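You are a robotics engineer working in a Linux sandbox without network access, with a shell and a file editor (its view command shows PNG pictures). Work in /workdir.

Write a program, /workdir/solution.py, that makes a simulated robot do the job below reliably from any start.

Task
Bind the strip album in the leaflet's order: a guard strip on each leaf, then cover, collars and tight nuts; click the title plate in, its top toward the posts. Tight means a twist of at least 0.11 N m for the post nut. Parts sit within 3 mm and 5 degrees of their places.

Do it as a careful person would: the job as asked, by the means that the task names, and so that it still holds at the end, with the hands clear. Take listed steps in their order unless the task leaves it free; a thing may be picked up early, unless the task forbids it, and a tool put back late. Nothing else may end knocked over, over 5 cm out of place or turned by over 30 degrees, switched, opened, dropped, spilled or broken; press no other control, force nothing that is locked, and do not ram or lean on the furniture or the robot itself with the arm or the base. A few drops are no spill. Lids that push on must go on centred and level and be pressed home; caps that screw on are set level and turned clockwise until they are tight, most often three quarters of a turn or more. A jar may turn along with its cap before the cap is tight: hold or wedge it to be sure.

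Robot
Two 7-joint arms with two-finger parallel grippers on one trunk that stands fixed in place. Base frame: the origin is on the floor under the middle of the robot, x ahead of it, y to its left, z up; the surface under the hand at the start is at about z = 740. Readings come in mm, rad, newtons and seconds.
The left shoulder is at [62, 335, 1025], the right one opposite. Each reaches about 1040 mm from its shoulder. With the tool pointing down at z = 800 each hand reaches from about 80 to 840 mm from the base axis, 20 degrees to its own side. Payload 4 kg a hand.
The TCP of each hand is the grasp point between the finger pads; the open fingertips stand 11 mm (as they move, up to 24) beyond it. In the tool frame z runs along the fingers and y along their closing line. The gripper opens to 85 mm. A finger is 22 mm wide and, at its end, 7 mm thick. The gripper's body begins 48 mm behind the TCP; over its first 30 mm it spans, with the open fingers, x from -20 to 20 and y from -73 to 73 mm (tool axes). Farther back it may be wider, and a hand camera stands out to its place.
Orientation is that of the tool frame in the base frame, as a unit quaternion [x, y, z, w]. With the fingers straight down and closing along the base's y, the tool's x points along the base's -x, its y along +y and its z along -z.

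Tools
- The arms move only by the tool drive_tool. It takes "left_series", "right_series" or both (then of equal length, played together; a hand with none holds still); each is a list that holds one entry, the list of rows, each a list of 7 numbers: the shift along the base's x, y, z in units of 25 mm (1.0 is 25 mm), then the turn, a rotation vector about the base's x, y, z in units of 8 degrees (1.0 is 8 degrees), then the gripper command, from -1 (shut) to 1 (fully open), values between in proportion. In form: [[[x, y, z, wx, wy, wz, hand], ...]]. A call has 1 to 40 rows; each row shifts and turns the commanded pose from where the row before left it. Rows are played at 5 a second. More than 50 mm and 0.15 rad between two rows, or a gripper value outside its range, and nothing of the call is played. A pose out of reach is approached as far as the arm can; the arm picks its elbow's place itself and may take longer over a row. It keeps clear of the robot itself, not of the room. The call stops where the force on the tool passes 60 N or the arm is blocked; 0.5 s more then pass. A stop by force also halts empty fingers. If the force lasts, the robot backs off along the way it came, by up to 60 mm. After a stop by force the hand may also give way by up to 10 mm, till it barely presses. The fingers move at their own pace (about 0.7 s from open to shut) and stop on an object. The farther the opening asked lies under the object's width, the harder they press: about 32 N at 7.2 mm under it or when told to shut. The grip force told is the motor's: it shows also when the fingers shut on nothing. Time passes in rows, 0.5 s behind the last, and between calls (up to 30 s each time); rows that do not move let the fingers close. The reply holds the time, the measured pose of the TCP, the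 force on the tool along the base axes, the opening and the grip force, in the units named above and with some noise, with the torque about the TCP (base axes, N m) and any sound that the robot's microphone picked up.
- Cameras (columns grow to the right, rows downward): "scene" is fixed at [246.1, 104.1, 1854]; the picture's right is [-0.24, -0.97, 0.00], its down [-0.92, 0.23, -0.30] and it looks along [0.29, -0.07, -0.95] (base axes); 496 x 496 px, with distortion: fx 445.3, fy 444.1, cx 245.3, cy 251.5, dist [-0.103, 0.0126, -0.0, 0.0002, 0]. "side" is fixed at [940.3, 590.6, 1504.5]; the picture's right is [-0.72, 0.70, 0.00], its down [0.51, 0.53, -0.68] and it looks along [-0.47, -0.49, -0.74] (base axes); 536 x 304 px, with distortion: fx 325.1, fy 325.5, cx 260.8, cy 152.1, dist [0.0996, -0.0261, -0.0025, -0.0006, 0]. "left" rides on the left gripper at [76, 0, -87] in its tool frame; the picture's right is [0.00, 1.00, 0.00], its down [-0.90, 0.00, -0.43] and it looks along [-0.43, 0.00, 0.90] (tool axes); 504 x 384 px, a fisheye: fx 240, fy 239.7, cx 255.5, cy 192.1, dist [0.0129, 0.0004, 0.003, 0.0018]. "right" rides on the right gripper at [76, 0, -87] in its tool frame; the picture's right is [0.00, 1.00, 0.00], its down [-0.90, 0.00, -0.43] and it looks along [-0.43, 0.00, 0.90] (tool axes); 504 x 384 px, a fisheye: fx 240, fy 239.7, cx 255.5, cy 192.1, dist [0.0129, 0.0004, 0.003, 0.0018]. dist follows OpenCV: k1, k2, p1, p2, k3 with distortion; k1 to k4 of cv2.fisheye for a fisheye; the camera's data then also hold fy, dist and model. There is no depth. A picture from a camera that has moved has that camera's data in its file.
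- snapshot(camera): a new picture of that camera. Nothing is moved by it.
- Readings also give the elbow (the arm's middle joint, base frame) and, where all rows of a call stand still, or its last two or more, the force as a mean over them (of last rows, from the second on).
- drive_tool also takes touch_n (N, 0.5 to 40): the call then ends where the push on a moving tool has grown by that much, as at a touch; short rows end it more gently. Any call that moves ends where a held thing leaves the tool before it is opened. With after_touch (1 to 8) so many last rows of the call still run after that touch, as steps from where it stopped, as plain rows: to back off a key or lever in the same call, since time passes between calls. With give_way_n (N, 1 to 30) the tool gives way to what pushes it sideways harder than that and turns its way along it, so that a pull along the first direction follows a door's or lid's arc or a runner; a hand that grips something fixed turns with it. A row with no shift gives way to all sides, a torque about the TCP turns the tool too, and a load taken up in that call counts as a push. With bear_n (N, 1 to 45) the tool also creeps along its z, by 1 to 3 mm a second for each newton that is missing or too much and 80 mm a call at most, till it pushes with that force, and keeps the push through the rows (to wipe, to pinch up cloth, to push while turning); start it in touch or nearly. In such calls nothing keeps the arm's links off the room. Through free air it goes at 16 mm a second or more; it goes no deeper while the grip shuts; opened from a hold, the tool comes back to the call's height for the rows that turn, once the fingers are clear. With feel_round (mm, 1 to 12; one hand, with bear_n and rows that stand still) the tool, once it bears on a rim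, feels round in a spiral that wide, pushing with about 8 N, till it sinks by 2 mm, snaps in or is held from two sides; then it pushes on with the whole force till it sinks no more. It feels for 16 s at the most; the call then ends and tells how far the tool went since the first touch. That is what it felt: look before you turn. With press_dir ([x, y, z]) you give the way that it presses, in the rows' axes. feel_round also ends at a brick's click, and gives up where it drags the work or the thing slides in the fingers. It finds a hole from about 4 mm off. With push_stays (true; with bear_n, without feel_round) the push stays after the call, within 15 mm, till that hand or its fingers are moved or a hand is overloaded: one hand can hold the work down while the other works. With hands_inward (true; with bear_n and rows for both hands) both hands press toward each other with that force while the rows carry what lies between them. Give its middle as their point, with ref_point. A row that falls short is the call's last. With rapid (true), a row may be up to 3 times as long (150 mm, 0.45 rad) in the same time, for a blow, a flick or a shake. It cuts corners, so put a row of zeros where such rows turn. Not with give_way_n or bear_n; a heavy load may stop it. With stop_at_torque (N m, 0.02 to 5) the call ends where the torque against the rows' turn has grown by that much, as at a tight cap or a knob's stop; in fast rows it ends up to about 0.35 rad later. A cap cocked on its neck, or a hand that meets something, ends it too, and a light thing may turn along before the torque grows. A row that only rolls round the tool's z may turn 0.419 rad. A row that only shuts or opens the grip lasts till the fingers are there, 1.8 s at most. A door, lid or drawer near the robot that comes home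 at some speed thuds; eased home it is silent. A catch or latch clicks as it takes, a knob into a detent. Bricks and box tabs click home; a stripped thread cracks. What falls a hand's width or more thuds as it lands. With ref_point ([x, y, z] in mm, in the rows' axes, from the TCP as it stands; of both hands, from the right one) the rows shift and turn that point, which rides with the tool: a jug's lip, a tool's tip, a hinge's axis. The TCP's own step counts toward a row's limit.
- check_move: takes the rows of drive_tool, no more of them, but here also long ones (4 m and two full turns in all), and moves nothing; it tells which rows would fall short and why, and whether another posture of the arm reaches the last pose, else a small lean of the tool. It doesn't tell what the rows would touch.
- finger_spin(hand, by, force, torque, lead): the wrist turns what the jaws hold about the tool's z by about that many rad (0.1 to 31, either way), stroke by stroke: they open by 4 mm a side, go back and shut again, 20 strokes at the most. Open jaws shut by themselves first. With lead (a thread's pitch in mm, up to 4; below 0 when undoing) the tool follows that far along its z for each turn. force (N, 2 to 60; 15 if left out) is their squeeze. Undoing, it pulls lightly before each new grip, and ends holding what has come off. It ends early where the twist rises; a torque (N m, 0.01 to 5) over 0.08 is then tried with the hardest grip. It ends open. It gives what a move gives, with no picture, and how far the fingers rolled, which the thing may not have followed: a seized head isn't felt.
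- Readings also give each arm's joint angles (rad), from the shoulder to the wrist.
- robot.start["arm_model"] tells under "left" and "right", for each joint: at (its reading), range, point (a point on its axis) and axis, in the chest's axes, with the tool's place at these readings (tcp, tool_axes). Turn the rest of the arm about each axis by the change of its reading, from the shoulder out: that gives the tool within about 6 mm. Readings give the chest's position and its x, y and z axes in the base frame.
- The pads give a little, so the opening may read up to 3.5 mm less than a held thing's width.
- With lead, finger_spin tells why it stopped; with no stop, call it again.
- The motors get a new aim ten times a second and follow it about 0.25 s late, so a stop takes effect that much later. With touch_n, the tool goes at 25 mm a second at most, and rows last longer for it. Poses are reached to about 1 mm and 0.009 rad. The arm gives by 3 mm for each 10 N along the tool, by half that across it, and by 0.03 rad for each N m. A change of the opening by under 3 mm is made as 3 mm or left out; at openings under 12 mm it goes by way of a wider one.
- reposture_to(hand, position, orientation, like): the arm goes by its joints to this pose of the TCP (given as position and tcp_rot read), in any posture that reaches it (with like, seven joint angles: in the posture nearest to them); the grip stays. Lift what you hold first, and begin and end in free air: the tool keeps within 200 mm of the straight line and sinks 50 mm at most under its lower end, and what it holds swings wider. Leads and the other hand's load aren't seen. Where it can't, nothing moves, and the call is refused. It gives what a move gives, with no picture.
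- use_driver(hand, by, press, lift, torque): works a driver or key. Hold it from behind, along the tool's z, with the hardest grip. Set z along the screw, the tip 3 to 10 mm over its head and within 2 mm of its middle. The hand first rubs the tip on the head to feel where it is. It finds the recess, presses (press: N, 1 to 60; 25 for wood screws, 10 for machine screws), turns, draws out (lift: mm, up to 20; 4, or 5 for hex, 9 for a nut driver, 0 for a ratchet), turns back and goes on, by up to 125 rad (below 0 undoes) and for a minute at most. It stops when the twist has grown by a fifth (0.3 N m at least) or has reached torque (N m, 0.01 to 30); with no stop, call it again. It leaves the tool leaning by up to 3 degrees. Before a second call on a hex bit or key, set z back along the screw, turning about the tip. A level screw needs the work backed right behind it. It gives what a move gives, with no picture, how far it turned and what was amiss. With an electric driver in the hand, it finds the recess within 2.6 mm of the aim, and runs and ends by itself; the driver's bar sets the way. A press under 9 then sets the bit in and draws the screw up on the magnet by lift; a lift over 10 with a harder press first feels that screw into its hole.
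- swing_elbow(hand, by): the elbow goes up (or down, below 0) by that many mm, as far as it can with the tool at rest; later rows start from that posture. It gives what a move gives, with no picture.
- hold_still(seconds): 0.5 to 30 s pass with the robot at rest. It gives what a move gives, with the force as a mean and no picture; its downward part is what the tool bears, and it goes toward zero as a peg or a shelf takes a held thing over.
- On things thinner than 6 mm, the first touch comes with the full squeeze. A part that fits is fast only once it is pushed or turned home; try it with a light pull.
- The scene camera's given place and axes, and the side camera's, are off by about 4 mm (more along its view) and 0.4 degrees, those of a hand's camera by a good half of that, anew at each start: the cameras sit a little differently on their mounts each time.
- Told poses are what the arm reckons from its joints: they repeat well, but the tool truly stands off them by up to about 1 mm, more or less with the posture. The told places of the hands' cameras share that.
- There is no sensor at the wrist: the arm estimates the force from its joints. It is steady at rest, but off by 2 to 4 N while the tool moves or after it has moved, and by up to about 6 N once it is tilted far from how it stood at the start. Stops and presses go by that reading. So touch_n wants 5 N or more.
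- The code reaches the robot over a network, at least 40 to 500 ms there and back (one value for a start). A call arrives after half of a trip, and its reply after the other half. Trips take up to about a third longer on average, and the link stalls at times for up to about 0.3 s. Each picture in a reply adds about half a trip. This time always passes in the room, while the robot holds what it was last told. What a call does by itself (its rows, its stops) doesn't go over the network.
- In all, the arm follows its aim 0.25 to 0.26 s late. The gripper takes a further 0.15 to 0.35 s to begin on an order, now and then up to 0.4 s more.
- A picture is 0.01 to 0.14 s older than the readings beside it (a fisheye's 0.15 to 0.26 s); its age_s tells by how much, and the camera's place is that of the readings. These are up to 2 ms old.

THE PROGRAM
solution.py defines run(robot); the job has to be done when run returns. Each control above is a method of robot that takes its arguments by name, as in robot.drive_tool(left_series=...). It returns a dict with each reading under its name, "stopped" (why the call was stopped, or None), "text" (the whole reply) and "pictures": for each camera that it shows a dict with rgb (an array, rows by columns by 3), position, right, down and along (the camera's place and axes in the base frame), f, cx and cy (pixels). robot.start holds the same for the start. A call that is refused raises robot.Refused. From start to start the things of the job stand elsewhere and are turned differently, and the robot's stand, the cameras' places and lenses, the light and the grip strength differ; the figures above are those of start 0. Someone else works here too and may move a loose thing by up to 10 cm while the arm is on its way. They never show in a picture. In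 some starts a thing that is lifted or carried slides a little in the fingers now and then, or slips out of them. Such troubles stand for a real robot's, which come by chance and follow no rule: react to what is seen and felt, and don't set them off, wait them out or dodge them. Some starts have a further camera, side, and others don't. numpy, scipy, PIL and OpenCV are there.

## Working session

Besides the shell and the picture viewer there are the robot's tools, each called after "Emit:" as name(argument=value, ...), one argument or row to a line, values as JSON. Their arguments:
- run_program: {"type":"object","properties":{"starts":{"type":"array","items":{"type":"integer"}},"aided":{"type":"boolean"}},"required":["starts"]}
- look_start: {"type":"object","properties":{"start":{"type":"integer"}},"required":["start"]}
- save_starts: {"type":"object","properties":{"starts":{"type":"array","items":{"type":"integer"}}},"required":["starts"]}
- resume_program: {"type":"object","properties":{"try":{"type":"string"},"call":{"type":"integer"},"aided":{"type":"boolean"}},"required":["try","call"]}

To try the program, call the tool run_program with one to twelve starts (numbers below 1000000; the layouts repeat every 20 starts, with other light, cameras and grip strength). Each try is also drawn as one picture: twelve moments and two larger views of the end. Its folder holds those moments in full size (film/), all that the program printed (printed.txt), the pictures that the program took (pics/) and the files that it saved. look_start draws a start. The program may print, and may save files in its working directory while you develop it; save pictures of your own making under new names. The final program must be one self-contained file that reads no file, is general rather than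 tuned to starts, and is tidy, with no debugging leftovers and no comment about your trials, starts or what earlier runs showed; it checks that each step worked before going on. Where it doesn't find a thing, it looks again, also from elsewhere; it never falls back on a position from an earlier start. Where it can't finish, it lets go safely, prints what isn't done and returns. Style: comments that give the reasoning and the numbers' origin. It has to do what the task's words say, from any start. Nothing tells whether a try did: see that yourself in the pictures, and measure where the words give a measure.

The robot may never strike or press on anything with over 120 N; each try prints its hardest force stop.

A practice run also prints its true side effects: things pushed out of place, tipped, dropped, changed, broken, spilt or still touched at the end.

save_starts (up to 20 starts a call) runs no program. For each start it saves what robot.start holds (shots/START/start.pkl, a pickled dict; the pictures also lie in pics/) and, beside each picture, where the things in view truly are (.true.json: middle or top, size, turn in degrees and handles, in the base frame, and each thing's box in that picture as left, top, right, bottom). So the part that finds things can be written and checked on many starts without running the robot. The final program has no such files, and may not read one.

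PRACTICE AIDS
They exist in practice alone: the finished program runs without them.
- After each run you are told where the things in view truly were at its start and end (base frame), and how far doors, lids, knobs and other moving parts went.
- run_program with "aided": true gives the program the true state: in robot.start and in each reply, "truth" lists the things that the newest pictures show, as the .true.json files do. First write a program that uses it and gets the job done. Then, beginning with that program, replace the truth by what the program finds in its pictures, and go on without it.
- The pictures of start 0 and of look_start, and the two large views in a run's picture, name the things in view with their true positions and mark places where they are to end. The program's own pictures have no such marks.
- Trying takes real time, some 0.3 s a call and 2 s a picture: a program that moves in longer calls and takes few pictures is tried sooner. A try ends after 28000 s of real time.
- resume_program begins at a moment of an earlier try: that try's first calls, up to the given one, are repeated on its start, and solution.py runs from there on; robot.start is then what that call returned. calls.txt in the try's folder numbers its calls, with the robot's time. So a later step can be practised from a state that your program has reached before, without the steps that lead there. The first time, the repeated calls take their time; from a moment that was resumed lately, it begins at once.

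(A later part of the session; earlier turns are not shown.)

```bash
cd /workdir && cat src/g_bench.py
```

```text
# ---------------------------------------------------------------- the table and the loose parts

# The fingers open by this much more than a part's width; the parts on a rack lie 30 mm apart.
OPEN = 13.0


def room_around(hand, gap, boxes):
    """The room between a hand and some boxes, up to 5 mm. The fingers, their links, the camera,
    the gripper's body and the wrist are taken as balls: x, y, z and radius."""
    tip, y = reach(gap), gap / 2
    finger = [(x, y + 3.5, 4 - tip, 4) for x in (-7.5, 0, 7.5)] + [(x, y + 5, 18 - tip, 6) for x in (-6, 6)]
    finger = np.array(finger + [(0, y + 8, 32 - tip, 12), (0, y + 24, 52 - tip, 18), (0, 53, 66, 22)])
    balls = np.vstack([finger, finger * (1, -1, 1, 1), [(-80, 0, 95, 28), (0, 0, 100, 42), (0, 0, 160, 48), (0, 0, 230, 55)]])
    centres = apply(hand, balls[:, :3])
    return min([5.0] + [(outside(centres, *box) - balls[:, 3]).min() for box in boxes])


class Bench:
    """Knows where the loose parts lie and what stands in the way, and moves the arms among them."""

    def __init__(self, robot, wanted):
        self.robot, self.wanted = robot, Counter(wanted)
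        self.arms = [Arm(robot, "right"), Arm(robot, "left")]
        self.leaflet = self.album = None
        self.lying, self.rails, self.slots = [], [], []
        self.surveys, self.failed_grips = 0, []

    # -------- getting about

    def in_front(self, where):
        """A pose drawn back to 35 mm before the leaflet's foot, where a hand can turn with a leaf in it."""
        if self.leaflet is None:
            return where
        depth = max(0.0, apply(inv(self.leaflet), where[:3, 3])[0] + 35)
        return pose(*-depth * self.leaflet[:3, 0]) @ where

    def _cross(self, arm, target):
        """Up, across and down. A load is carried no higher than it takes to pass 10 mm above the posts."""
        height = TABLE + POST_TOP + 10 + max(reach(arm.gap), -arm.held[2, 3]) if arm.load else CLEAR
        start, end = (at_height(t, max(height, t[2, 3])) for t in (arm.aim, target))
        near = apart(start, end) < 8 and abs(wrap(yaw_of(start) - yaw_of(end))) < 8
        way = [] if near else [start, self.in_front(start), self.in_front(end), end]
        arm.go(*way, target, step=30 if arm.load else 45)

    def park(self, arm):
        """Beside the trunk, out of the other arm's way and of the fixed camera's view."""
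        place = pose(300, 520 * arm.side, 950, 180)
        if apart(arm.pose, place) > 10:
            self._cross(arm, place)

    def travel(self, arm, target, gap=None):
        for other in self.arms:
            if other is not arm:
                self.park(other)
        if gap is not None and gap != arm.order:
            if arm.aim[2, 3] < CLEAR - 5:
                arm.go(at_height(arm.aim, CLEAR))
            arm.order = gap
        self._cross(arm, target)
        if gap is not None and abs(arm.gap - gap) > 3:
            arm.jaws(gap)

    def nearest_arm(self, where):
        """The arm that is at work already, if it reaches there."""
        above = levelled(where, CLEAR)
        return min(self.arms, key=lambda arm: apart(arm.pose, where) + 100 * max(0.0, -arm.margin(above)))

    def view_of(self, where, height=CLEAR):
        """A look from above a pose, along it, with the fingers out of the picture's middle."""
        arm, above = self.nearest_arm(where), levelled(where, height)
        turns = [t for t in (above, above @ FLIP) if arm.strain(t) < 150]
        self.travel(arm, min(turns, key=lambda t: abs(arm.winding(t) - arm.wrist)), gap=85)
        return arm.look()

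    # -------- searching

    def known(self, kind):
        return [where for other, where in self.lying if other is kind]

    def forget(self, kind, where, within=20):
        self.lying = [(k, w) for k, w in self.lying if k is not kind or apart(w, where) > within]

    def leaflet_shade(self):
        """The leaflet and what it hides from the cameras. Its drawings show the very parts sought."""
        return self.leaflet @ pose(145), (300, 430)

    def survey(self):
        """Sweeps the table with both hands' cameras and notes where the parts still wanted lie.
        Each survey looks from other places than the one before."""
        x, z, yaw, stops = ((500, 1000, -90, (40, 220, 400)), (470, 980, 90, (100, 280, 460)),
                            (600, 980, -90, (0, 170, 340)))[self.surveys % 3]
        self.surveys, views = self.surveys + 1, []
        for arm in self.arms:
            for y in stops:
                self.travel(arm, pose(x, y * arm.side, z, yaw * arm.side), gap=85)
                views.append(arm.look())
            self.park(arm)
        views.append(View(self.robot.snapshot(camera="scene")["pictures"]["scene"]))
        if self.leaflet is None:
            self.leaflet = find_leaflet(views)
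            note("leaflet", fmt(self.leaflet))  # DEV
        # The most distinct kinds come first, so that their prints are not taken for strips or collars.
        self.lying, taken = [], [self.leaflet_shade()] + (self.album.boxes() if self.album else [])
        for kind in (*LEAVES, BOARD, COVER, STRIP, PLATE, COLLAR, NUT):
            if self.wanted[kind]:
                finds = find(kind, views, pose(570, 0, TABLE + kind.base), (330, 510), self.wanted[kind], taken)
                places = [where for merit, where in finds if merit > 0.55]
                self.lying += [(kind, where) for where in places]
                taken += [(where, kind.size) for where in places]
                note("survey", kind.name, [(round(float(m), 2), fmt(w)) for m, w in finds])  # DEV
        # What is hard to reach is left till last, when there are emptied slots to set it down on.
        self.lying.sort(key=lambda part: all(arm.margin(levelled(part[1], TABLE + 30)) < 5 for arm in self.arms))

    def look_around(self, kind, spot):
        """Places within 140 mm of a spot where a part may lie: on the table, on a rack or on the album."""
        arm, views = self.nearest_arm(spot), []
        above = pose(*spot[:2, 3], 940, arm.easy_yaw(spot))
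        for offset in ((10, -70), (90, 0), (10, 70)):
            self.travel(arm, self.in_front(above @ pose(*offset)), gap=85)
            views.append(arm.look())
        taken = [self.leaflet_shade()] + [(where, (10, 10)) for other, where in self.lying if other is not kind]
        areas = [(pose(*spot[:2, 3], TABLE + kind.base), (140, 140))]
        if self.album:
            taken += [(self.album.pose @ seat, kind.size) for k, seat in self.album.parts if k is kind and kind.round]
            areas.append((self.album.pose @ pose(z=self.album.height()), (140, 140) if kind.long else (80, 35)))
        finds = sorted((f for area in areas for f in find(kind, views, *area, 2, taken)), key=lambda f: -f[0])
        note("around", kind.name, [(round(float(m), 2), fmt(w)) for m, w in finds])  # DEV
        return [where for merit, where in finds[:3] if merit > 0.45]

    def guesses(self, kind):
        """Where a part may lie: where it was last seen, then near there, then anywhere on the table."""
        for last_seen in self.known(kind)[:1]:
            yield last_seen
            yield from self.look_around(kind, last_seen)
        for _ in range(2):
            self.survey()
            yield from self.known(kind)

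    def levels(self, where):
        """The heights on which a part may rest at a place."""
        beside = outside(where[:3, 3], self.album.pose, BOARD.size[:2]) if self.album else np.inf
        return ([TABLE, TABLE + RAIL] if beside > 0 else []) + ([TABLE + self.album.height(), TABLE + SHOULDER] if beside < 20 else [])

    # -------- picking up and setting down

    def obstacles(self):
        """Boxes of all that is known to stand on the table. The leaflet's has 10 mm to spare."""
        boxes = [(where, kind.size) for kind, where in self.lying] + self.rails
        boxes.append((self.leaflet @ SHEET @ pose(0, 150, -15), (440, 310, 20)))
        return boxes + (self.album.boxes() if self.album else [])

    def hover(self, hand, gap, least):
        """The lowest pose, at least so far above a grip, at which the hand is free."""
        boxes = [(box, size) for box, size in self.obstacles() if apart(box, hand) < 200]
        for z in np.arange(hand[2, 3] + least, CLEAR, 5):
            if room_around(at_height(hand, z), gap, boxes) > 2:
                return at_height(hand, z)
        return at_height(hand, max(CLEAR, hand[2, 3] + least))

    def plan_grip(self, kind, where, takers, goal):
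        """The best arm and hand pose for a grip. It should leave 5 mm of room, spare the wrist here and
        at the goal, and differ from grips that failed. The hand leans only for reach or for room."""
        flat = levelled(where, where[2, 3] - abs(where[2, 1]) * kind.width / 2)
        boxes = [(box, size) for box, size in self.obstacles() if apart(box, where) < 400
                 and (box[2, 3] + size[2] > flat[2, 3] + 3) and (size != kind.size or apart(box, where) > 20)]
        options = []
        for lean in (0, 3, 6, 9, 12, 16):
            if options and min(cost for cost, _, _ in options) < 12 + lean:
                break
            ways = np.radians(np.arange(0, 360, 45)) if lean else [0]
            for yaw, way in itertools.product(range(0, 360, 15 if kind.round else 180), ways):
                hand = flat @ pose(0, 0, kind.bite, yaw) @ twist([0, 0, 0, lean * np.cos(way), lean * np.sin(way), 0])
                low_corner = hand[2, 3] - np.abs(hand[2, :2]) @ (11, (kind.width + OPEN) / 2 + 7)
                lift = max(0.0, TABLE - 0.3 - low_corner)
                hand = pose(z=lift) @ hand @ pose(z=reach(kind.width))
                arms = [arm for arm in self.arms if arm.margin(hand) > 1 and arm.strain(hand) < 155]
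                if not arms:
                    continue
                room = room_around(hand, kind.width + OPEN, boxes)
                repeats = sum(apart(old, hand) < 10 and abs(old[:3, 1] @ hand[:3, 1]) > 0.9 for old in self.failed_grips)
                cost = 3 * (5 - room) + (12 + lean + 5 * lift if lean else 0) + 6 * repeats
                for arm in arms:
                    strain = max(arm.strain(hand), 0 if kind.round else arm.strain(goal @ pose(yaw=yaw)))
                    ease = (strain / 60) ** 2 - 0.005 * arm.side * where[1, 3] + (0 if arm in takers else 12)
                    there = apart(arm.pose, hand) < 45 and arm.pose[:3, 1] @ hand[:3, 1] > 0.99
                    options.append((cost + ease - there, arm, hand))
        if not options:
            raise Trouble(f"the {kind.name} is out of reach")
        cost, arm, hand = min(options, key=lambda option: option[0])
        note("  plan", arm.name, fmt(hand), round(cost, 1))  # DEV
        return arm, hand

    def title_lead(self, arm, plate):
        """How surely the title's top is toward the plate's y. It reads best from low down, with the
        camera above it: that gives a lead of 0.2 to 0.3. Further views bring other reflections."""
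        near_album = apart(plate, self.album.pose) < 220
        tips = TABLE + (POST_TOP + 8 if near_album else RAIL + PLATE.height + 4)
        above = min((plate, plate @ FLIP), key=lambda t: abs(arm.winding(t) - arm.wrist))
        lead = 0.0
        for offset in ((50, 0), (25, 0), (40, 20), (40, -20)):
            arm.go(levelled(above @ pose(*offset), tips + reach(arm.gap)))
            view = arm.look()
            lead += uprightness(view, match(view, PLATE, [plate], [2, 1, 0.3, 0, 0, 1]).pose)
            note("  title", round(float(lead), 2))  # DEV
            if abs(lead) > 0.17:
                break
        return lead

    def approach(self, kind, guess, takers, goal):
        """Brings a hand above a part, looking from aside and then from close above. The two looks agree
        only on the right level and if the part lies still. Gives the arm, its pose for the grip and
        the part's pose, or None if the part is not there."""
        def look_from(place, near):
            self.travel(arm, place, gap=kind.width + OPEN)
            view = arm.look()
            found = measure(view, kind, near, self.levels(near))
            self.forget(kind, near)
            if found.support < FOUND:
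                return view, None
            self.forget(kind, found.pose)
            self.lying.insert(0, (kind, found.pose))
            return view, found.pose

        for _ in range(3):
            arm, hand = self.plan_grip(kind, guess, takers, goal)
            aside, first = look_from(self.in_front(at_height(hand @ pose(35), max(CLEAR, hand[2, 3] + 50))), guess)
            if first is None:
                return None
            arm, hand = self.plan_grip(kind, first, takers, goal)
            above, guess = look_from(self.hover(hand, kind.width + OPEN, 42), first)
            if guess is None:
                return None
            if not kind.long:
                first, guess = min(((on_level(aside, kind, first, z), on_level(above, kind, guess, z))
                                    for z in self.levels(guess)), key=lambda pair: apart(*pair))
            note("  agree", fmt(guess), round(apart(first, guess), 1))  # DEV
            if apart(first, guess) < 2 and (kind is STRIP or kind.round or first[:3, 0] @ guess[:3, 0] > 0.99):
                if kind is PLATE and self.title_lead(arm, guess) < 0:
                    guess = guess @ FLIP
                return (*self.plan_grip(kind, guess, takers, goal), guess)
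        return None

    def pick(self, kind, takers, goal):
        """Finds a part and grips it. Gives the arm and whether the grip is square on a part that lay flat."""
        for guess in self.guesses(kind):
            plan = self.approach(kind, guess, takers, goal)
            if plan:
                break
            self.forget(kind, guess)
        else:
            raise Trouble(f"no {kind.name} is to be seen")
        arm, hand, where = plan
        self.failed_grips.append(hand)
        self.travel(arm, self.hover(hand, kind.width + OPEN, 22), gap=kind.width + OPEN)
        # Fingers that land on something still hold the part if they cover 2 mm of its side.
        short = arm.feel(hand)
        if short > kind.height - kind.bite - 2:
            raise Trouble(f"something is in the way of the {kind.name}")
        self.forget(kind, where)
        arm.grip(kind, where)
        self.failed_grips.pop()
        square = short < 1.5 and tilt_of(arm.held) < 2
        if square and kind.long and abs(where[2, 3] - TABLE - RAIL) < 2:
            self.slots.append(where)
        return arm, square

    def fetch(self, kind, takers, goal):
        """Gets a part squarely into the hand of one of the takers. What can only be had askew, or by
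        the other arm, is first set down at a better place."""
        def suits(spot):
            return any(taker.margin(levelled(spot, CLEAR)) > 45 for taker in takers)

        for _ in range(3):
            arm, square = self.pick(kind, takers, goal)
            if square and arm in takers:
                return arm
            self.set_down(arm, suits)
        raise Trouble(f"the {kind.name} cannot be gripped squarely")

    def free_spot(self, arm, suits):
        """The nearest suitable place for the load with room for fingers around it: a rack's emptied slot
        for what belongs on one, else the table, within the stretch on which things are known to stand."""
        kind, now, boxes = arm.load, arm.pose @ arm.held, self.obstacles()
        stands = np.array([box[:2, 3] for box, _ in self.rails])
        places = itertools.product(*(np.arange(low, high, 8) for low, high in zip(stands.min(0), stands.max(0))))
        spots = np.array([pose(x, y, TABLE, yaw_of(now)) for x, y in places] + (self.slots if kind.long else []))
        face = plane(pose(z=kind.height / 2), (kind.length / 2, kind.width / 2), min(kind.width / 2, 15)).reshape(-1, 3)
        points = face @ spots[:, :3, :3].transpose(0, 2, 1) + spots[:, None, :3, 3]
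        lack = np.zeros(len(spots))
        for box, size in boxes:
            in_way = box[2, 3] + size[2] > spots[:, 2, 3] + 3
            lack = np.maximum(lack, in_way * ((15 if kind.long else 30) - outside(points, box, size).min(1)))
        cost = np.hypot(*(spots - now)[:, :2, 3].T) + 30 * lack + 30 * np.abs(spots[:, 2, 3] - TABLE - kind.base)
        for spot in spots[np.argsort(cost)]:
            for hand in sorted((spot @ inv(arm.held), spot @ FLIP @ inv(arm.held)), key=lambda t: -t[:3, 1] @ arm.pose[:3, 1]):
                if arm.margin(hand) > 5 and arm.strain(hand) < 155 and suits(spot):
                    return hand
        raise Trouble(f"there is no place for the {kind.name}")

    def set_down(self, arm, suits=lambda spot: True):
        hand = self.free_spot(arm, suits)
        note("set down", arm.load.name, fmt(hand))  # DEV
        self.travel(arm, pose(z=35) @ hand)
        arm.feel(hand, force=6, step=3)
        self.release(arm)

    def release(self, arm):
        """Lets go, and notes the place for the next search."""
        kind, arm.load = arm.load, None
        self.lying.insert(0, (kind, arm.pose @ arm.held))
        arm.jaws(kind.width + OPEN)

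    def recover(self):
        """Empties the hands after a failed step. What is still held is set down; what is not will be
        sought below where the hand last had it."""
        for arm in self.arms:
            kind = arm.load
            if kind and -5 < arm.gap - kind.width < 4:
                self.set_down(arm)
            elif kind:
                self.release(arm)
                lost = self.lying[0][1]
                self.lying[0] = kind, levelled(lost, min(self.levels(lost), key=lambda z: abs(z - TABLE - kind.base)))
```

```bash
cd /workdir && cat src/h_job.py src/z_dev.py; cat dev.py
```

```text
# ---------------------------------------------------------------- the job

def steps():
    """The leaflet's steps, each a kind of part with the seats that it may take on the board.
    A strip lies on the 2 mm hinge of its leaf and fills it up to the leaf's 6 mm."""
    for layer, leaf in enumerate(LEAVES):
        yield leaf, [pose(0, 0, 8 + 6 * layer)]
        yield STRIP, [pose(0, 20, 10 + 6 * layer)]
    yield COVER, [pose(0, 0, 44)]
    yield PLATE, [pose(0, -9, 47)]
    for kind, z in ((COLLAR, 51), (COLLAR, 51), (NUT, 58.7), (NUT, 58.7)):
        yield kind, [pose(*post, z) for post in POSTS]


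# A stroke of the wrist stays 37 degrees short of its stops. The posts have a pitch of 0.8 mm.
STROKE, PITCH = 276.0, 0.8
# Half as much again as the 0.11 N m that count as tight.
TORQUE = 0.16


class Job:
    """Puts the album together, step by step, and repeats a step that did not work."""

    def __init__(self, robot):
        self.robot, self.todo, self.album = robot, list(steps()), None
        self.bench = Bench(robot, [BOARD] + [kind for kind, _ in self.todo])

    def run(self):
        self.prepare()
        while self.todo:
            kind, seats = self.todo[0]
            self.add(kind, [seat for seat in seats if not any(
                other is kind and np.allclose(seat, taken) for other, taken in self.album.parts)])
            self.todo.pop(0)
            if kind is PLATE:
                # The racks are empty now, so no collar or nut is hidden under a leaf any more.
                self.bench.survey()

    # -------- the board

    def prepare(self):
        bench = self.bench
        self.find_board()
        for kind, where in bench.lying:
            if kind.base:
                x = 17 if kind in (COVER, PLATE) else 32
                bench.rails += [(levelled(where @ pose(side * x), TABLE), (10, kind.width + 40, RAIL)) for side in (1, -1)]
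        for arm in sorted(bench.arms, key=lambda arm: apart(arm.pose, self.album.pose)):
            self.calibrate(arm)
        for _ in range(3):
            if self.workable(self.album.pose, 4):
                break
            self.draw_board_near()

    def find_board(self):
        """From afar the board and the cover look alike; close up, the posts and the recess tell them apart."""
        bench = self.bench
        for _ in range(3):
            bench.survey()
            slabs = sorted(bench.known(BOARD) + bench.known(COVER), key=lambda where: abs(where[1, 3]))
            for slab in slabs:
                view = bench.view_of(slab, TABLE + 125)
                board, cover = (measure(view, kind, at_height(slab, TABLE + kind.base)) for kind in (BOARD, COVER))
                if board.support > max(FOUND, cover.support):
                    bench.lying = [(COVER if k is BOARD else k, where) for k, where in bench.lying if where is not slab]
                    self.album = bench.album = Album(levelled(board.pose, TABLE))
                    bench.wanted[BOARD] = 0
                    return
        raise Trouble("the back board is not to be seen")

    def calibrate(self, arm):
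        """A camera sits up to 6 mm off its told place, and a hole allows 1.3. Views of the board from
        all sides give both the camera's mount and the board's pose: first by the outline alone, which
        cannot be mistaken from far off, then with the posts."""
        for _ in range(3):
            views = []
            for above in sorted((self.album.pose @ pose(0, 0, 125, yaw) for yaw in range(0, 360, 90)), key=arm.winding):
                if arm.strain(above) < 150:
                    self.bench.travel(arm, above, gap=85)
                    views.append(arm.look())
            guess = levelled(measure(views[-1], BOARD, self.album.pose).pose, TABLE)
            rough = fit(views, board_outline, guess, [5, 5, 0.3, 0, 0, 5], (16, 12, 8, 5), [4, 4, 3, 0, 0, 0.3])
            for view in views:
                view.pose = view.pose @ rough.fix
            fine = max((fit(views, board_edges, where, [5, 5, 0.3, 0, 0, 5], (6, 5, 4, 3, 2, 1.5), [2, 2, 3, 0.3, 0.3, 0.3])
                        for where in (rough.pose, rough.pose @ FLIP)), key=lambda found: found.support)
            note("calibrate", arm.name, fmt(fine.pose), round(fine.support, 2), six(rough.fix @ fine.fix))  # DEV
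            if fine.support > 0.5:
                arm.mount, self.album.pose = arm.mount @ rough.fix @ fine.fix, levelled(fine.pose, TABLE)
                note("mount", arm.name, arm.mount.tolist())  # DEV
                return
            self.album.pose = (self.bench.look_around(BOARD, self.album.pose) + [self.album.pose])[0]
            self.album.pose[2, 3] = TABLE
        raise Trouble(f"the {arm.name} camera does not show the board clearly")

    def workable(self, board, spare):
        """Whether both arms reach over the board's middle, and at least one over each post."""
        def margins(x, y):
            return [arm.margin(levelled(board @ pose(x, y), CLEAR)) for arm in self.bench.arms]

        return min(margins(0, 0) + margins(0, 20) + [max(margins(*post)) for post in POSTS]) > spare

    def draw_board_near(self):
        """Shifts the board by as little as it takes to have it within reach. Meanwhile it is a loose part."""
        bench = self.bench
        bench.album = None
        bench.lying.insert(0, (BOARD, self.album.pose))
        try:
            arm, _ = bench.pick(BOARD, bench.arms, self.album.pose)
            bench.set_down(arm, lambda spot: self.workable(spot, 7))
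        except Trouble as trouble:
            print(f"Shifting the board: {trouble}.")
            bench.recover()
        self.album.pose = levelled((bench.known(BOARD) + [self.album.pose])[0], TABLE)
        bench.forget(BOARD, self.album.pose)
        bench.album = self.album
        self.find_album()

    def find_album(self):
        """Looks for the album with an empty hand, where it was and then around there."""
        def guesses():
            yield last_seen
            for layer in self.bench.look_around(kind, last_seen):
                layer = min((layer, layer @ FLIP), key=lambda t: abs(wrap(yaw_of(t) - yaw_of(last_seen))))
                yield levelled(layer @ inv(seat), TABLE)

        (kind, seat), last_seen = self.album.top(), self.album.pose
        for self.album.pose in guesses():
            if self.album.track(self.bench.view_of(self.album.pose, TABLE + 125)):
                return
        self.album.pose = last_seen
        raise Trouble("the album is not to be seen")

    # -------- one step

    def add(self, kind, seats):
        for attempt in range(8):
            try:
                note("==", kind.name, attempt)  # DEV
                self.bench.recover()
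                # A part that left the fingers early may be in place all the same. A plate that would not click is laid anew.
                placed = attempt and kind is not PLATE and self.placed(kind, seats)
                if not placed:
                    self.bring(kind, seats, attempt)
                    placed = self.placed(kind, seats)
                if not placed:
                    raise Trouble(f"the {kind.name} is not in its place")
                seat, rise = placed
                if kind is PLATE:
                    self.click(seat)
                if kind is NUT:
                    self.tighten(seat, rise)
            except Trouble as trouble:
                print(f"Once more: {trouble}.")
                note("TROUBLE", trouble)  # DEV
            else:
                self.bench.forget(kind, self.album.pose @ seat)
                self.bench.wanted[kind] -= 1
                self.album.parts.append((kind, seat))
                return
        raise Trouble(f"the {kind.name} would not go on")

    def bring(self, kind, seats, attempt):
        """Fetches a part, measures it and the album in one picture, and puts it on."""
        def margin(arm, seat):
            return arm.margin(levelled(album.pose @ seat, CLEAR))

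        def hand_at(height):
            return at_height(album.pose @ seat, TABLE + height) @ inv(arm.held)

        bench, album = self.bench, self.album
        takers = [arm for arm in bench.arms if any(margin(arm, seat) > 0 for seat in seats)]
        arm = bench.fetch(kind, takers, album.pose @ seats[0])
        seat = max(seats, key=lambda seat: margin(arm, seat))
        if kind.round:
            # Closing along the spine keeps the fingers off the title plate.
            seat = min((seat @ pose(yaw=yaw) for yaw in (90, -90)), key=lambda s: arm.strain(album.pose @ s))
        # The load waits beside its seat, so that the camera sees the posts past it.
        above = hand_at(POST_TOP + 12)
        if kind.long:
            sides = [pose(*(y - seat[1, 3]) * album.pose[:3, 1]) @ above for y in (-85, 105)]
            bench.travel(arm, min(sides, key=lambda t: np.linalg.norm(t[:3, 3] - arm.shoulder)))
        else:
            bench.travel(arm, above @ pose(30))
        if not album.track(arm.look_at_load(), by_posts=kind is not PLATE):
            bench.set_down(arm)
            self.find_album()
            raise Trouble("the album was not where it had been")
        if kind is NUT:
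            seat = seat @ pose(yaw=STROKE / 2 - arm.winding(album.pose @ seat))
        entry = album.height() if kind is PLATE else POST_TOP
        arm.go(hand_at(POST_TOP + 12), hand_at(entry + 5), step=20)
        view = arm.look_at_load()
        if kind is PLATE:
            album.track(view, by_posts=False)
        arm.go(hand_at(entry + 2.5))
        if kind is PLATE:
            self.lay_in(arm, hand_at(seat[2, 3]))
        elif kind is NUT:
            self.start_nut(arm)
        else:
            self.thread(arm, hand_at, seat[2, 3], attempt)
        bench.release(arm)

    def thread(self, arm, hand_at, home, attempt):
        """Lowers a part over the posts. A hole has 1.3 mm of play on a post's thread and 0.7 below the
        thread's shoulder. A part caught at one end swings between the pads before the wrist feels
        anything, so the entry is checked by eye."""
        if attempt:
            arm.wriggle(POST_TOP + 2.5 - 60, min(1.8, 0.8 + 0.25 * attempt))
        else:
            arm.push(hand_at(60), step=2)
        arm.look_at_load()
        part = arm.pose @ arm.held
        note("  entered", round(part[2, 3] + 50 * abs(part[2, 0]) - TABLE, 1))  # DEV
        if part[2, 3] + 50 * abs(part[2, 0]) > TABLE + 63:
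            raise Trouble(f"the {arm.load.name} caught on a post")
        # The fingertips stay 1.5 mm above the stack; a part that they reach under slides down the rest.
        end = hand_at(home)
        end[2, 3] = max(end[2, 3], TABLE + self.album.height() + 1.5 + reach(arm.gap))
        for radius in (0.8, 1.1, 1.4, 1.7):
            arm.wriggle(5, radius)
            if arm.feel(at_height(arm.aim, end[2, 3]), step=3) < 2.5:
                return
        raise Trouble(f"the {arm.load.name} sticks on the posts")

    def lay_in(self, arm, home):
        """The plate sinks 3.3 mm into its recess before the catches stop it; on the rim it stays 4 mm high."""
        arm.heard = ""
        for radius in (0.8, 1.3, 1.8, None):
            if arm.feel(pose(z=-9) @ home, force=6, step=1) < 9 + 2.3:
                return
            if radius:
                arm.wriggle(5, radius)
                arm.push(at_height(arm.aim, arm.pose[2, 3]))
        raise Trouble("the title plate stays on the rim of its recess")

    def start_nut(self, arm):
        """Sets a nut on its post and gives it one stroke about its own axis, under a push of 4 N."""
        arm.feel(pose(z=-14) @ arm.aim, force=6, step=1)
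        arm.wriggle(3, 0.7)
        nut = arm.aim @ arm.held
        arm.push(*(nut @ pose(yaw=-yaw) @ inv(arm.held) for yaw in np.linspace(0, STROKE, 13)[1:]))
        arm.push(pose(z=2.4) @ arm.aim)

    def placed(self, kind, seats):
        """Looks, from up to three places, whether a part is on the seat where it was let go.
        If so, gives that seat and how far the part stands above it."""
        album = self.album
        for seat in seats:
            if any(apart(album.pose @ seat, where) < 15 for where in self.bench.known(kind)):
                for offset in ((0, 0), (0, -50), (0, 50)):
                    view = self.bench.view_of(album.pose @ seat @ pose(*offset, 0, 90 if kind.round else 0))
                    rise = self.rise_of(view, kind, seat)
                    if rise is not None and (rise < 3 or kind is NUT):
                        return seat, rise
        return None

    def rise_of(self, view, kind, seat):
        """How far a part stands above its seat, or None if it is not there. A small part's height shows
        as parallax against the album, since its post or its recess keeps it from moving sideways."""
        if kind.long:
            return 0.0 if self.album.track(view, (kind, seat)) else None
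        view.blockers = [(self.album.pose @ seat, np.add(kind.size, (0, 0, 5)))]
        if not self.album.track(view, by_posts=kind is not PLATE):
            return None
        view.blockers, home = [], self.album.pose @ seat
        found = match(view, kind, (home @ pose(z=z) for z in (0, 3, 6)), [0.3, 0.3, 4, 0, 0, 0 if kind.round else 1])
        note("  rise", kind.name, six(inv(home) @ found.pose), round(found.support, 2))  # DEV
        return found.pose[2, 3] - home[2, 3] if found.support > 0.5 and apart(found.pose, home) < 2.5 else None

    def click(self, seat):
        """Presses the plate with shut fingertips. Its catches take at 22 N; the arm yields 1 mm for each 1.2 N."""
        top = self.album.pose @ seat @ pose(z=PLATE.height + reach(0))
        arm = self.bench.nearest_arm(top)
        if self.bench.title_lead(arm, self.album.pose @ seat) < -0.17:
            raise Trouble("the title is upside down")
        top = max((top, top @ FLIP), key=lambda t: t[:3, 1] @ arm.pose[:3, 1])
        for force in (30, 42):
            self.bench.travel(arm, pose(z=7) @ top, gap=0)
            arm.feel(pose(z=-force) @ top, force=force, step=1.3)
            note("  click", arm.heard)  # DEV
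            if "snap" in arm.heard or "click" in arm.heard:
                return
        raise Trouble("the title plate did not click")

    def tighten(self, seat, rise):
        """Runs a nut down in whole strokes of the wrist. The last 1.2 mm, which is as well as its height
        is known, are left to finger_spin: that feels the twist rise."""
        lead = PITCH * STROKE / 360
        for _ in range(4):
            nut = self.album.pose @ seat @ pose(z=rise)
            arm = self.bench.nearest_arm(nut)
            hand = pose(*apply(nut, (NUT.bite + reach(NUT.width)) * UP), arm.easy_yaw(nut) + STROKE / 2)
            self.bench.travel(arm, pose(z=15) @ hand, gap=30)
            if arm.feel(hand) > 3:
                raise Trouble("the fingers do not pass the nut")
            for _ in range(int((rise - 1.2) / lead)):
                # A light grip slips before it overturns the nut or drags the album round.
                arm.jaws(NUT.width - 3.5)
                arm.push(hand @ pose(z=-3), hand @ pose(0, 0, -3, -STROKE), hand @ pose(0, 0, -lead, -STROKE))
                arm.jaws(30)
                hand = hand @ pose(z=-lead)
                arm.go(hand)
            arm.read(self.robot.finger_spin(hand=arm.name, by=16, force=15, torque=TORQUE, lead=PITCH))
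            note("  spin", R.last.get("fingers rolled"), R.last.get("strokes"), arm.stopped, six(inv(nut) @ arm.pose))  # DEV
            arm.aim, tight = arm.pose, "rose to the torque" in arm.stopped
            placed = self.placed(NUT, [seat])
            if not placed:
                raise Trouble("the nut has left its post")
            rise = placed[1]
            if tight and rise < 2.5:
                return
        raise Trouble("the nut does not get tight")

    def leave(self):
        """Sets down what is still held and takes the hands away."""
        for action in (self.bench.recover, self.bench.recover, *(partial(self.bench.park, arm) for arm in self.bench.arms)):
            try:
                action()
            except Trouble as trouble:
                print(f"While clearing away: {trouble}.")


def run(robot):
    job = Job(robot)
    try:
        job.run()
        print("The album is bound, the title plate is clicked in and both nuts are tight.")
    except (Trouble, robot.Refused) as trouble:
        print(f"Stopped: {trouble}. Not done: {', '.join(kind.name for kind, _ in job.todo)}.")
    job.leave()


import pickle as _pk, glob as _gl, os as _os
from PIL import Image as _Im
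REPLAY=None
def _load(run):
    d=_gl.glob(f'/workdir/runs/{run}*')[0]; f=open(d+'/log.pkl','rb'); L=[]
    while True:
        try: L.append(_pk.load(f))
        except Exception: break
    return L
def _full(rep):
    rep=dict(rep); rep['pictures']={c:dict(p,rgb=cv2.imdecode(p['png'],1)) for c,p in rep['pictures'].items()}; return rep
class _Rec:
    def __init__(s, r):
        s._r=r; s.old=_load(REPLAY[0])[:REPLAY[1]+1] if REPLAY else []
        s.start=_full(s.old[0][2]) if s.old else r.start
        s.Refused=r.Refused; s.n=0; s.clock=0; s.f=open('log.pkl','wb'); s._put('start',{},s.start)
    def _put(s,name,kw,rep):
        d={k:v for k,v in rep.items() if k!='pictures'}
        d['pictures']={c:dict({k:v for k,v in p.items() if k!='rgb'},png=cv2.imencode('.png',np.asarray(p['rgb'],np.uint8))[1]) for c,p in (rep.get('pictures') or {}).items()}
        _pk.dump((name,kw,d),s.f); s.f.flush()
    def __getattr__(s,name):
        def g(**kw):
            if s.n+1<len(s.old):
                assert s.old[s.n+1][0]==name,(s.n+1,name,s.old[s.n+1][0]); rep=_full(s.old[s.n+1][2])
            else: rep=getattr(s._r,name)(**kw)
            s.n+=1; s._put(name,kw,rep); s.last=rep; s.clock=rep.get('clock',s.clock); return rep
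        return g
def note(*a):
    with open('dev.txt','a') as f: print(R.n,'%.0fs'%R.clock,*a,file=f)
def fmt(T): return '[%.1f %.1f %.1f y%.1f t%.1f]'%(*T[:3,3],yaw_of(T),tilt_of(T))
def six(T): return '['+' '.join('%.1f'%x for x in untwist(T))+']'
def extra(t): return ' | '.join(l for l in t.split('\n') if not l.startswith(('left','right','chest','clock')))
_run=run
def run(robot):
    global R
    R=_Rec(robot); _run(R)
import sys; sys.path.insert(0,'/workdir')
from lib0 import *
import glob as _g
for _f in sorted(_g.glob('/workdir/src/[a-y]_*.py')): exec(compile(open(_f).read(),_f,'exec'))
def qpose(p,q):
    t=np.eye(4); t[:3,:3]=Rotation.from_quat(q).as_matrix(); t[:3,3]=p; return t
def mount_of(s,h):
    d=load(s); return inv(qpose(d[h+'_position'],d[h+'_tcp_rot']))@View(d['pictures'][h]).told
def draw(v,items,k=2,mask=True):
    im=v.rgb.astype(np.uint8).copy()
    if mask: im[cv2.morphologyEx(v.clear,cv2.MORPH_GRADIENT,np.ones((2,2)))>0]=(255,0,255)
    im=up(im,k).copy()
    for model,T in items:
        e=model(apply(inv(T),v.pose[:3,3])); P=apply(T,e[:,:3]); ok=v.sees(P)
        for u in v.project(P[ok]): cv2.circle(im,tuple(((u*k+(k-1)/2)*16).astype(int).tolist()),12,(0,255,255),-1,cv2.LINE_AA,4)
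    return im
def fmt(T): return '[%.2f %.2f %.2f yaw %.2f tilt %.2f]'%(*T[:3,3],yaw_of(T),tilt_of(T))
def log(run):
    f=open(_g.glob(f'/workdir/runs/{run}*/**/log.pkl',recursive=True)[0],'rb'); out=[]
    while True:
        try: out.append(pickle.load(f))
        except EOFError: return out
def lpic(L,i,c=None):
    P=L[i][2]['pictures']; p=dict(P[c] if c else list(P.values())[0]); p['rgb']=cv2.imdecode(p['png'],1); return p
np.set_printoptions(suppress=True,linewidth=200)
def lview(L,i,mount):
    c,=L[i][2]['pictures']; j=i
    while c+'_position' not in L[j][2]: j-=1
    r=L[j][2]; return View(lpic(L,i)).ride(qpose(r[c+'_position'],r[c+'_tcp_rot'])@DOWN,mount,r[c+'_finger_gap'])
def crop(v,P,h=40,k=5,im=None):
    u=v.project(np.array(P,float)).round().astype(int); a=np.pad(v.rgb.astype(np.uint8),((h,h),(h,h),(0,0)))
    return up(a[u[1]:u[1]+2*h,u[0]:u[0]+2*h],k)
def dcrop(v,items,P,h=40,k=5):
    u=v.project(np.array(P,float)).round().astype(int).clip(0,[503,383])*k; a=np.pad(draw(v,items,k),((h*k,h*k),(h*k,h*k),(0,0)))
    return a[u[1]:u[1]+2*h*k,u[0]:u[0]+2*h*k]
def log(run):
    f=open(f'/workdir/runs/{run}/log.pkl','rb'); out=[]
    while True:
        try: out.append(pickle.load(f))
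        except Exception: return out
def snaps(L): return [i for i,(n,k,r) in enumerate(L) if n=='snapshot']
def mount0(L,h):
    r=L[0][2]; return inv(qpose(r[h+'_position'],r[h+'_tcp_rot'])@DOWN)@View(lpic(L,0,h)).pose

QUIET=[False]
def note(*a):
    if not QUIET[0]: print(*a)
def six(T): return '['+' '.join('%.1f'%x for x in untwist(T))+']'
```

```bash
cd /workdir && tail -n 95 runs/013_start0/dev.txt | cut -c1-200; cat runs/013_start0/printed.txt; sed -n '440,502p' runs/013_start0/calls.txt | cut -c1-150
```

```text
358 841s   feel left [-0.1 0.3 0.4 0.0 -0.2 -0.1] False
359 842s   grip left collar 17.7 [0.0 0.0 -26.0 0.0 0.0 0.0]
361 847s   load [0.0 -0.1 -0.0 0.0 -0.0 0.0] 0.92 17.7
361 847s   measure cover [579.7 -2.1 784.6 y-174.6 t1.0] 0.84 171
361 847s   track [0.0 0.4 -0.0 0.0 0.0 -0.9] posts [0.2 0.3 -0.0 0.0 0.0 0.2] 0.92 85
363 850s   load [-0.0 -0.0 0.0 -0.0 0.0 -0.0] 0.78 17.7
366 854s   load [0.0 0.0 -0.0 -0.0 0.0 -0.0] 0.81 17.7
366 854s   entered 59.7
367 860s   wriggle [-0.3 0.4 0.9 -0.2 0.2 0.0]
368 861s   feel left [0.3 0.1 1.1 -0.2 0.2 0.0] False
372 867s   measure cover [579.6 -1.6 784.2 y-174.8 t0.2] 0.99 155
372 867s   track [-0.5 -0.7 0.1 0.0 0.0 -0.3] posts [-0.3 0.3 -0.1 0.0 0.0 0.3] 0.85 75
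372 867s   rise collar [0.8 0.0 -0.4 0.0 0.0 0.0] 0.9
372 867s == collar 0
372 867s   plan right [680.0 -137.5 765.6 y-165.0 t0.0] -0.7
375 878s   measure collar [681.7 -135.8 740.0 y-0.0 t0.0] 0.98 48
375 878s   plan right [681.7 -135.8 765.6 y-165.0 t0.0] -1.7
377 881s   measure collar [681.9 -135.9 740.0 y-0.0 t0.0] 0.92 48
377 881s   agree [681.9 -135.9 740.0 y-0.0 t0.0] 0.2
377 881s   plan right [681.9 -135.9 765.6 y-165.0 t0.0] -1.7
379 885s   feel right [-0.3 0.3 0.0 -0.0 -0.0 -0.2] False
380 887s   grip right collar 17.7 [0.3 0.0 -25.6 0.0 0.0 0.0]
382 892s   load [0.0 0.1 -0.0 0.0 0.0 0.0] 1.0 17.7
382 892s   measure cover [580.1 -1.3 783.9 y-173.9 t0.5] 0.99 168
382 892s   track [-0.1 -0.5 -0.3 0.0 0.0 0.4] posts [0.6 -0.1 -0.1 0.0 0.0 0.4] 0.81 32
384 894s   load [-0.0 0.0 -0.0 -0.0 -0.0 0.0] 1.0 17.7
387 898s   load [-0.0 -0.0 0.0 0.0 0.0 0.0] 1.0 17.7
387 898s   entered 60.1
388 904s   wriggle [-0.1 -0.8 0.1 -0.0 -0.0 -0.1]
389 906s   feel right [-0.4 -0.5 1.2 -0.0 -0.0 -0.1] False
393 912s   measure cover [580.3 -1.5 783.1 y-174.1 t0.3] 0.94 156
393 912s   track [-0.7 0.0 -0.2 0.0 0.0 -0.5] posts [0.5 0.2 0.0 0.0 0.0 0.1] 0.92 71
393 912s   rise collar [0.3 -0.0 -0.8 0.0 0.0 0.0] 0.92
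393 912s == nut 0
393 912s   plan left [667.5 247.5 765.8 y165.0 t0.0] -1.2
396 922s   measure nut [667.0 247.8 740.0 y-0.0 t0.0] 0.95 40
396 922s   plan left [667.0 247.8 765.8 y165.0 t0.0] -2.2
398 925s   measure nut [666.7 248.4 740.0 y-0.0 t0.0] 0.92 40
398 925s   agree [666.7 248.4 740.0 y-0.0 t0.0] 0.7
398 925s   plan left [666.7 248.4 765.8 y165.0 t0.0] -2.2
400 930s   feel left [-0.7 -0.2 -0.5 0.1 0.1 -0.2] False
401 932s   grip left nut 20.7 [0.7 0.0 -25.3 0.0 0.0 0.0]
403 936s   load [0.0 -0.1 -0.0 0.0 -0.0 0.0] 0.96 20.7
403 936s   measure cover [579.4 -2.0 784.0 y-174.5 t0.3] 0.99 137
403 936s   track [0.6 0.4 -0.1 0.0 0.0 -0.6] posts [0.1 0.0 -0.0 0.0 0.0 0.1] 0.94 77
405 943s   load [-0.0 0.1 -0.0 0.0 -0.0 0.0] 0.62 20.7
405 943s TROUBLE the nut has shifted in the fingers
405 943s == nut 1
405 943s set down nut [532.6 -78.4 765.3 y-79.7 t0.0]
407 950s   feel left [0.3 -0.1 0.3 -0.1 -0.2 -0.1] False
408 952s   plan right [532.6 -79.6 766.1 y-109.8 t0.0] 0.1
411 963s   measure nut [532.9 -79.2 740.3 y-79.8 t0.3] 0.75 40
411 963s   plan right [532.9 -79.2 766.1 y-109.8 t0.0] -0.9
413 966s   measure nut [533.0 -79.7 740.3 y-79.8 t0.3] 0.82 40
413 966s   agree [532.9 -79.8 740.0 y-79.8 t0.0] 0.6
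413 966s   plan right [532.9 -79.8 765.8 y-109.8 t0.0] -0.9
415 970s   feel right [-0.1 0.5 -0.3 -0.1 -0.1 0.2] False
416 973s   grip right nut 20.7 [0.0 0.0 -25.5 0.0 0.0 0.0]
418 976s   load [-0.0 0.1 -0.0 -0.0 -0.0 0.0] 1.0 20.7
418 976s   measure cover [580.3 -1.4 783.9 y-174.0 t0.2] 1.0 147
418 976s   track [-1.0 -0.5 -0.1 0.0 0.0 0.4] posts [0.1 0.6 0.0 0.0 0.0 -0.1] 0.96 28
420 980s   load [0.3 -0.0 0.0 0.0 -0.0 -0.0] 0.81 20.7
422 985s   feel right [-0.2 -0.1 9.5 0.1 -0.1 -0.0] True
423 990s   wriggle [0.2 0.0 2.9 0.0 0.0 -0.0]
429 1007s   measure cover [580.0 -4.0 785.1 y-173.8 t0.9] 0.81 161
429 1007s   track [0.4 1.1 -0.0 0.0 0.0 -0.0] posts [0.0 -0.8 0.0 0.0 0.0 0.5] 0.94 63
429 1007s   rise nut [0.1 -0.0 4.5 0.0 0.0 0.0] 0.9
431 1019s   feel right [-0.4 0.8 -0.1 0.0 -0.0 0.1] False
452 1139s   spin 8.779 5 the twist at the wrist rose to the torque asked for [2.4 -1.1 23.3 -0.0 -0.6 7.3]
455 1146s   measure cover [576.3 0.8 784.1 y-168.7 t0.9] 0.97 143
455 1146s   track [3.2 -3.7 -0.2 0.0 0.0 4.5] posts [-0.1 -0.8 0.1 0.0 0.0 0.6] 0.97 64
455 1146s   rise nut [0.1 0.0 -0.1 0.0 0.0 0.0] 0.88
455 1146s == nut 0
455 1146s   plan right [460.0 -87.5 765.8 y-150.0 t0.0] -0.4
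457 1152s   measure nut [464.6 -86.1 740.0 y-0.0 t0.0] 0.85 40
457 1152s   plan right [464.6 -86.1 765.8 y-150.0 t0.0] -1.4
459 1155s   measure nut [464.1 -86.0 740.0 y-0.0 t0.0] 0.95 40
459 1155s   agree [464.1 -86.0 740.0 y-0.0 t0.0] 0.5
459 1155s   plan right [464.1 -86.0 765.8 y-150.0 t0.0] -1.4
461 1160s   feel right [0.1 -0.2 0.4 -0.0 -0.0 -0.1] False
462 1162s   grip right nut 20.7 [-0.1 0.0 -26.2 0.0 0.0 0.0]
464 1166s   load [0.1 0.1 -0.0 -0.0 0.0 -0.0] 1.0 20.7
464 1166s   measure cover [576.1 1.5 783.9 y-168.8 t0.3] 1.0 134
464 1166s   track [0.0 0.2 -0.2 0.0 0.0 -0.3] posts [0.2 -0.2 -0.0 0.0 0.0 0.1] 0.79 14
466 1170s   load [0.1 -0.0 0.0 0.0 -0.0 -0.0] 0.69 20.7
468 1176s   feel right [0.4 0.7 9.5 -0.1 -0.1 -0.0] True
469 1181s   wriggle [-0.1 -0.2 2.9 0.1 -0.1 -0.0]
475 1198s   measure cover [576.0 0.6 784.3 y-169.5 t0.8] 0.94 146
475 1198s   track [0.1 0.8 -0.1 0.0 0.0 -0.5] posts [0.0 -0.7 0.0 0.0 0.0 0.2] 1.0 49
475 1198s   rise nut [0.1 -0.0 4.4 0.0 0.0 0.0] 0.88
477 1210s   feel right [0.0 -0.1 0.3 0.1 0.0 -0.1] False
498 1330s   spin 8.622 5 the twist at the wrist rose to the torque asked for [0.0 0.5 21.6 0.1 -0.2 2.9]
501 1336s   measure cover [575.2 -2.6 784.4 y-166.7 t0.9] 0.88 154
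501 1336s   track [1.4 3.6 -0.2 0.0 0.0 2.6] posts [0.0 -0.7 0.0 0.0 0.0 0.2] 1.0 49
501 1336s   rise nut [-0.1 0.0 0.7 0.0 0.0 -0.0] 0.85
Once more: the nut has shifted in the fingers.
The album is bound, the title plate is clicked in and both nuts are tight.
440 1051.4 s drive_tool
441 1057.6 s drive_tool
442 1059.9 s drive_tool
443 1065.0 s drive_tool
444 1067.0 s drive_tool
445 1073.3 s drive_tool
446 1075.8 s drive_tool
447 1080.9 s drive_tool
448 1082.7 s drive_tool
449 1088.8 s drive_tool
450 1091.4 s drive_tool
451 1096.4 s drive_tool
452 1138.9 s finger_spin
453 1140.3 s drive_tool
454 1145.7 s drive_tool
455 1146.2 s snapshot
456 1152.2 s drive_tool
457 1152.7 s snapshot
458 1155.2 s drive_tool
459 1155.9 s snapshot
460 1157.6 s drive_tool
461 1160.0 s drive_tool
462 1162.3 s drive_tool
463 1166.5 s drive_tool
464 1167.0 s snapshot
465 1170.5 s drive_tool
466 1171.0 s snapshot
467 1172.7 s drive_tool
468 1175.9 s drive_tool
469 1181.1 s drive_tool
470 1189.5 s drive_tool
471 1190.9 s drive_tool
472 1192.9 s drive_tool
473 1194.3 s drive_tool
474 1197.9 s drive_tool
475 1198.4 s snapshot
476 1207.7 s drive_tool
477 1209.7 s drive_tool
478 1211.4 s drive_tool
479 1217.3 s drive_tool
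480 1219.1 s drive_tool
481 1224.5 s drive_tool
482 1226.3 s drive_tool
483 1233.0 s drive_tool
484 1235.3 s drive_tool
485 1240.8 s drive_tool
486 1242.6 s drive_tool
487 1249.2 s drive_tool
488 1251.8 s drive_tool
489 1257.2 s drive_tool
490 1259.0 s drive_tool
491 1265.6 s drive_tool
492 1267.9 s drive_tool
493 1273.3 s drive_tool
494 1275.1 s drive_tool
495 1280.9 s drive_tool
496 1282.7 s drive_tool
497 1288.1 s drive_tool
498 1329.9 s finger_spin
499 1331.4 s drive_tool
500 1336.5 s drive_tool
501 1337.0 s snapshot
502 1342.3 s drive_tool
```

```bash
cd /workdir && ls -ld --time-style=full-iso runs/* | awk '{print $7,$9}' | cut -c1-8,19- | tr '\n' ';'; echo; for d in runs/01[0-3]*; do echo $d $(wc -l < $d/calls.txt) $(ls $d/pics 2>/dev/null| grep -c png); done | tr '\n' ';'
```

```text
23:53:52 runs/002_start0;23:58:14 runs/003_start13;00:02:15 runs/004_start13;00:06:55 runs/005_start13;00:13:10 runs/006_start13;00:23:26 runs/007_start13;00:34:05 runs/008_start13;00:38:23 runs/009_start13;00:55:23 runs/010_start13;01:01:49 runs/011_start13;01:00:12 runs/011_start33;00:57:34 runs/011_start53;01:06:46 runs/012_start0;01:06:09 runs/012_start1;01:04:25 runs/012_start12;01:06:35 runs/012_start15;01:06:12 runs/012_start2;01:06:03 runs/012_start3;01:05:38 runs/012_start4;01:06:45 runs/012_start5;01:05:35 runs/012_start6;01:06:41 runs/012_start7;01:05:41 runs/012_start8;01:05:48 runs/012_start9;02:21:15 runs/013_start0;
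runs/010_start13 319 21;runs/011_start13 69 10;runs/011_start33 42 10;runs/011_start53 2 4;runs/012_start0 52 30;runs/012_start1 52 30;runs/012_start12 9 8;runs/012_start15 48 27;runs/012_start2 52 30;runs/012_start3 50 28;runs/012_start4 52 30;runs/012_start5 54 31;runs/012_start6 54 31;runs/012_start7 54 31;runs/012_start8 52 30;runs/012_start9 54 31;runs/013_start0 502 139;
```

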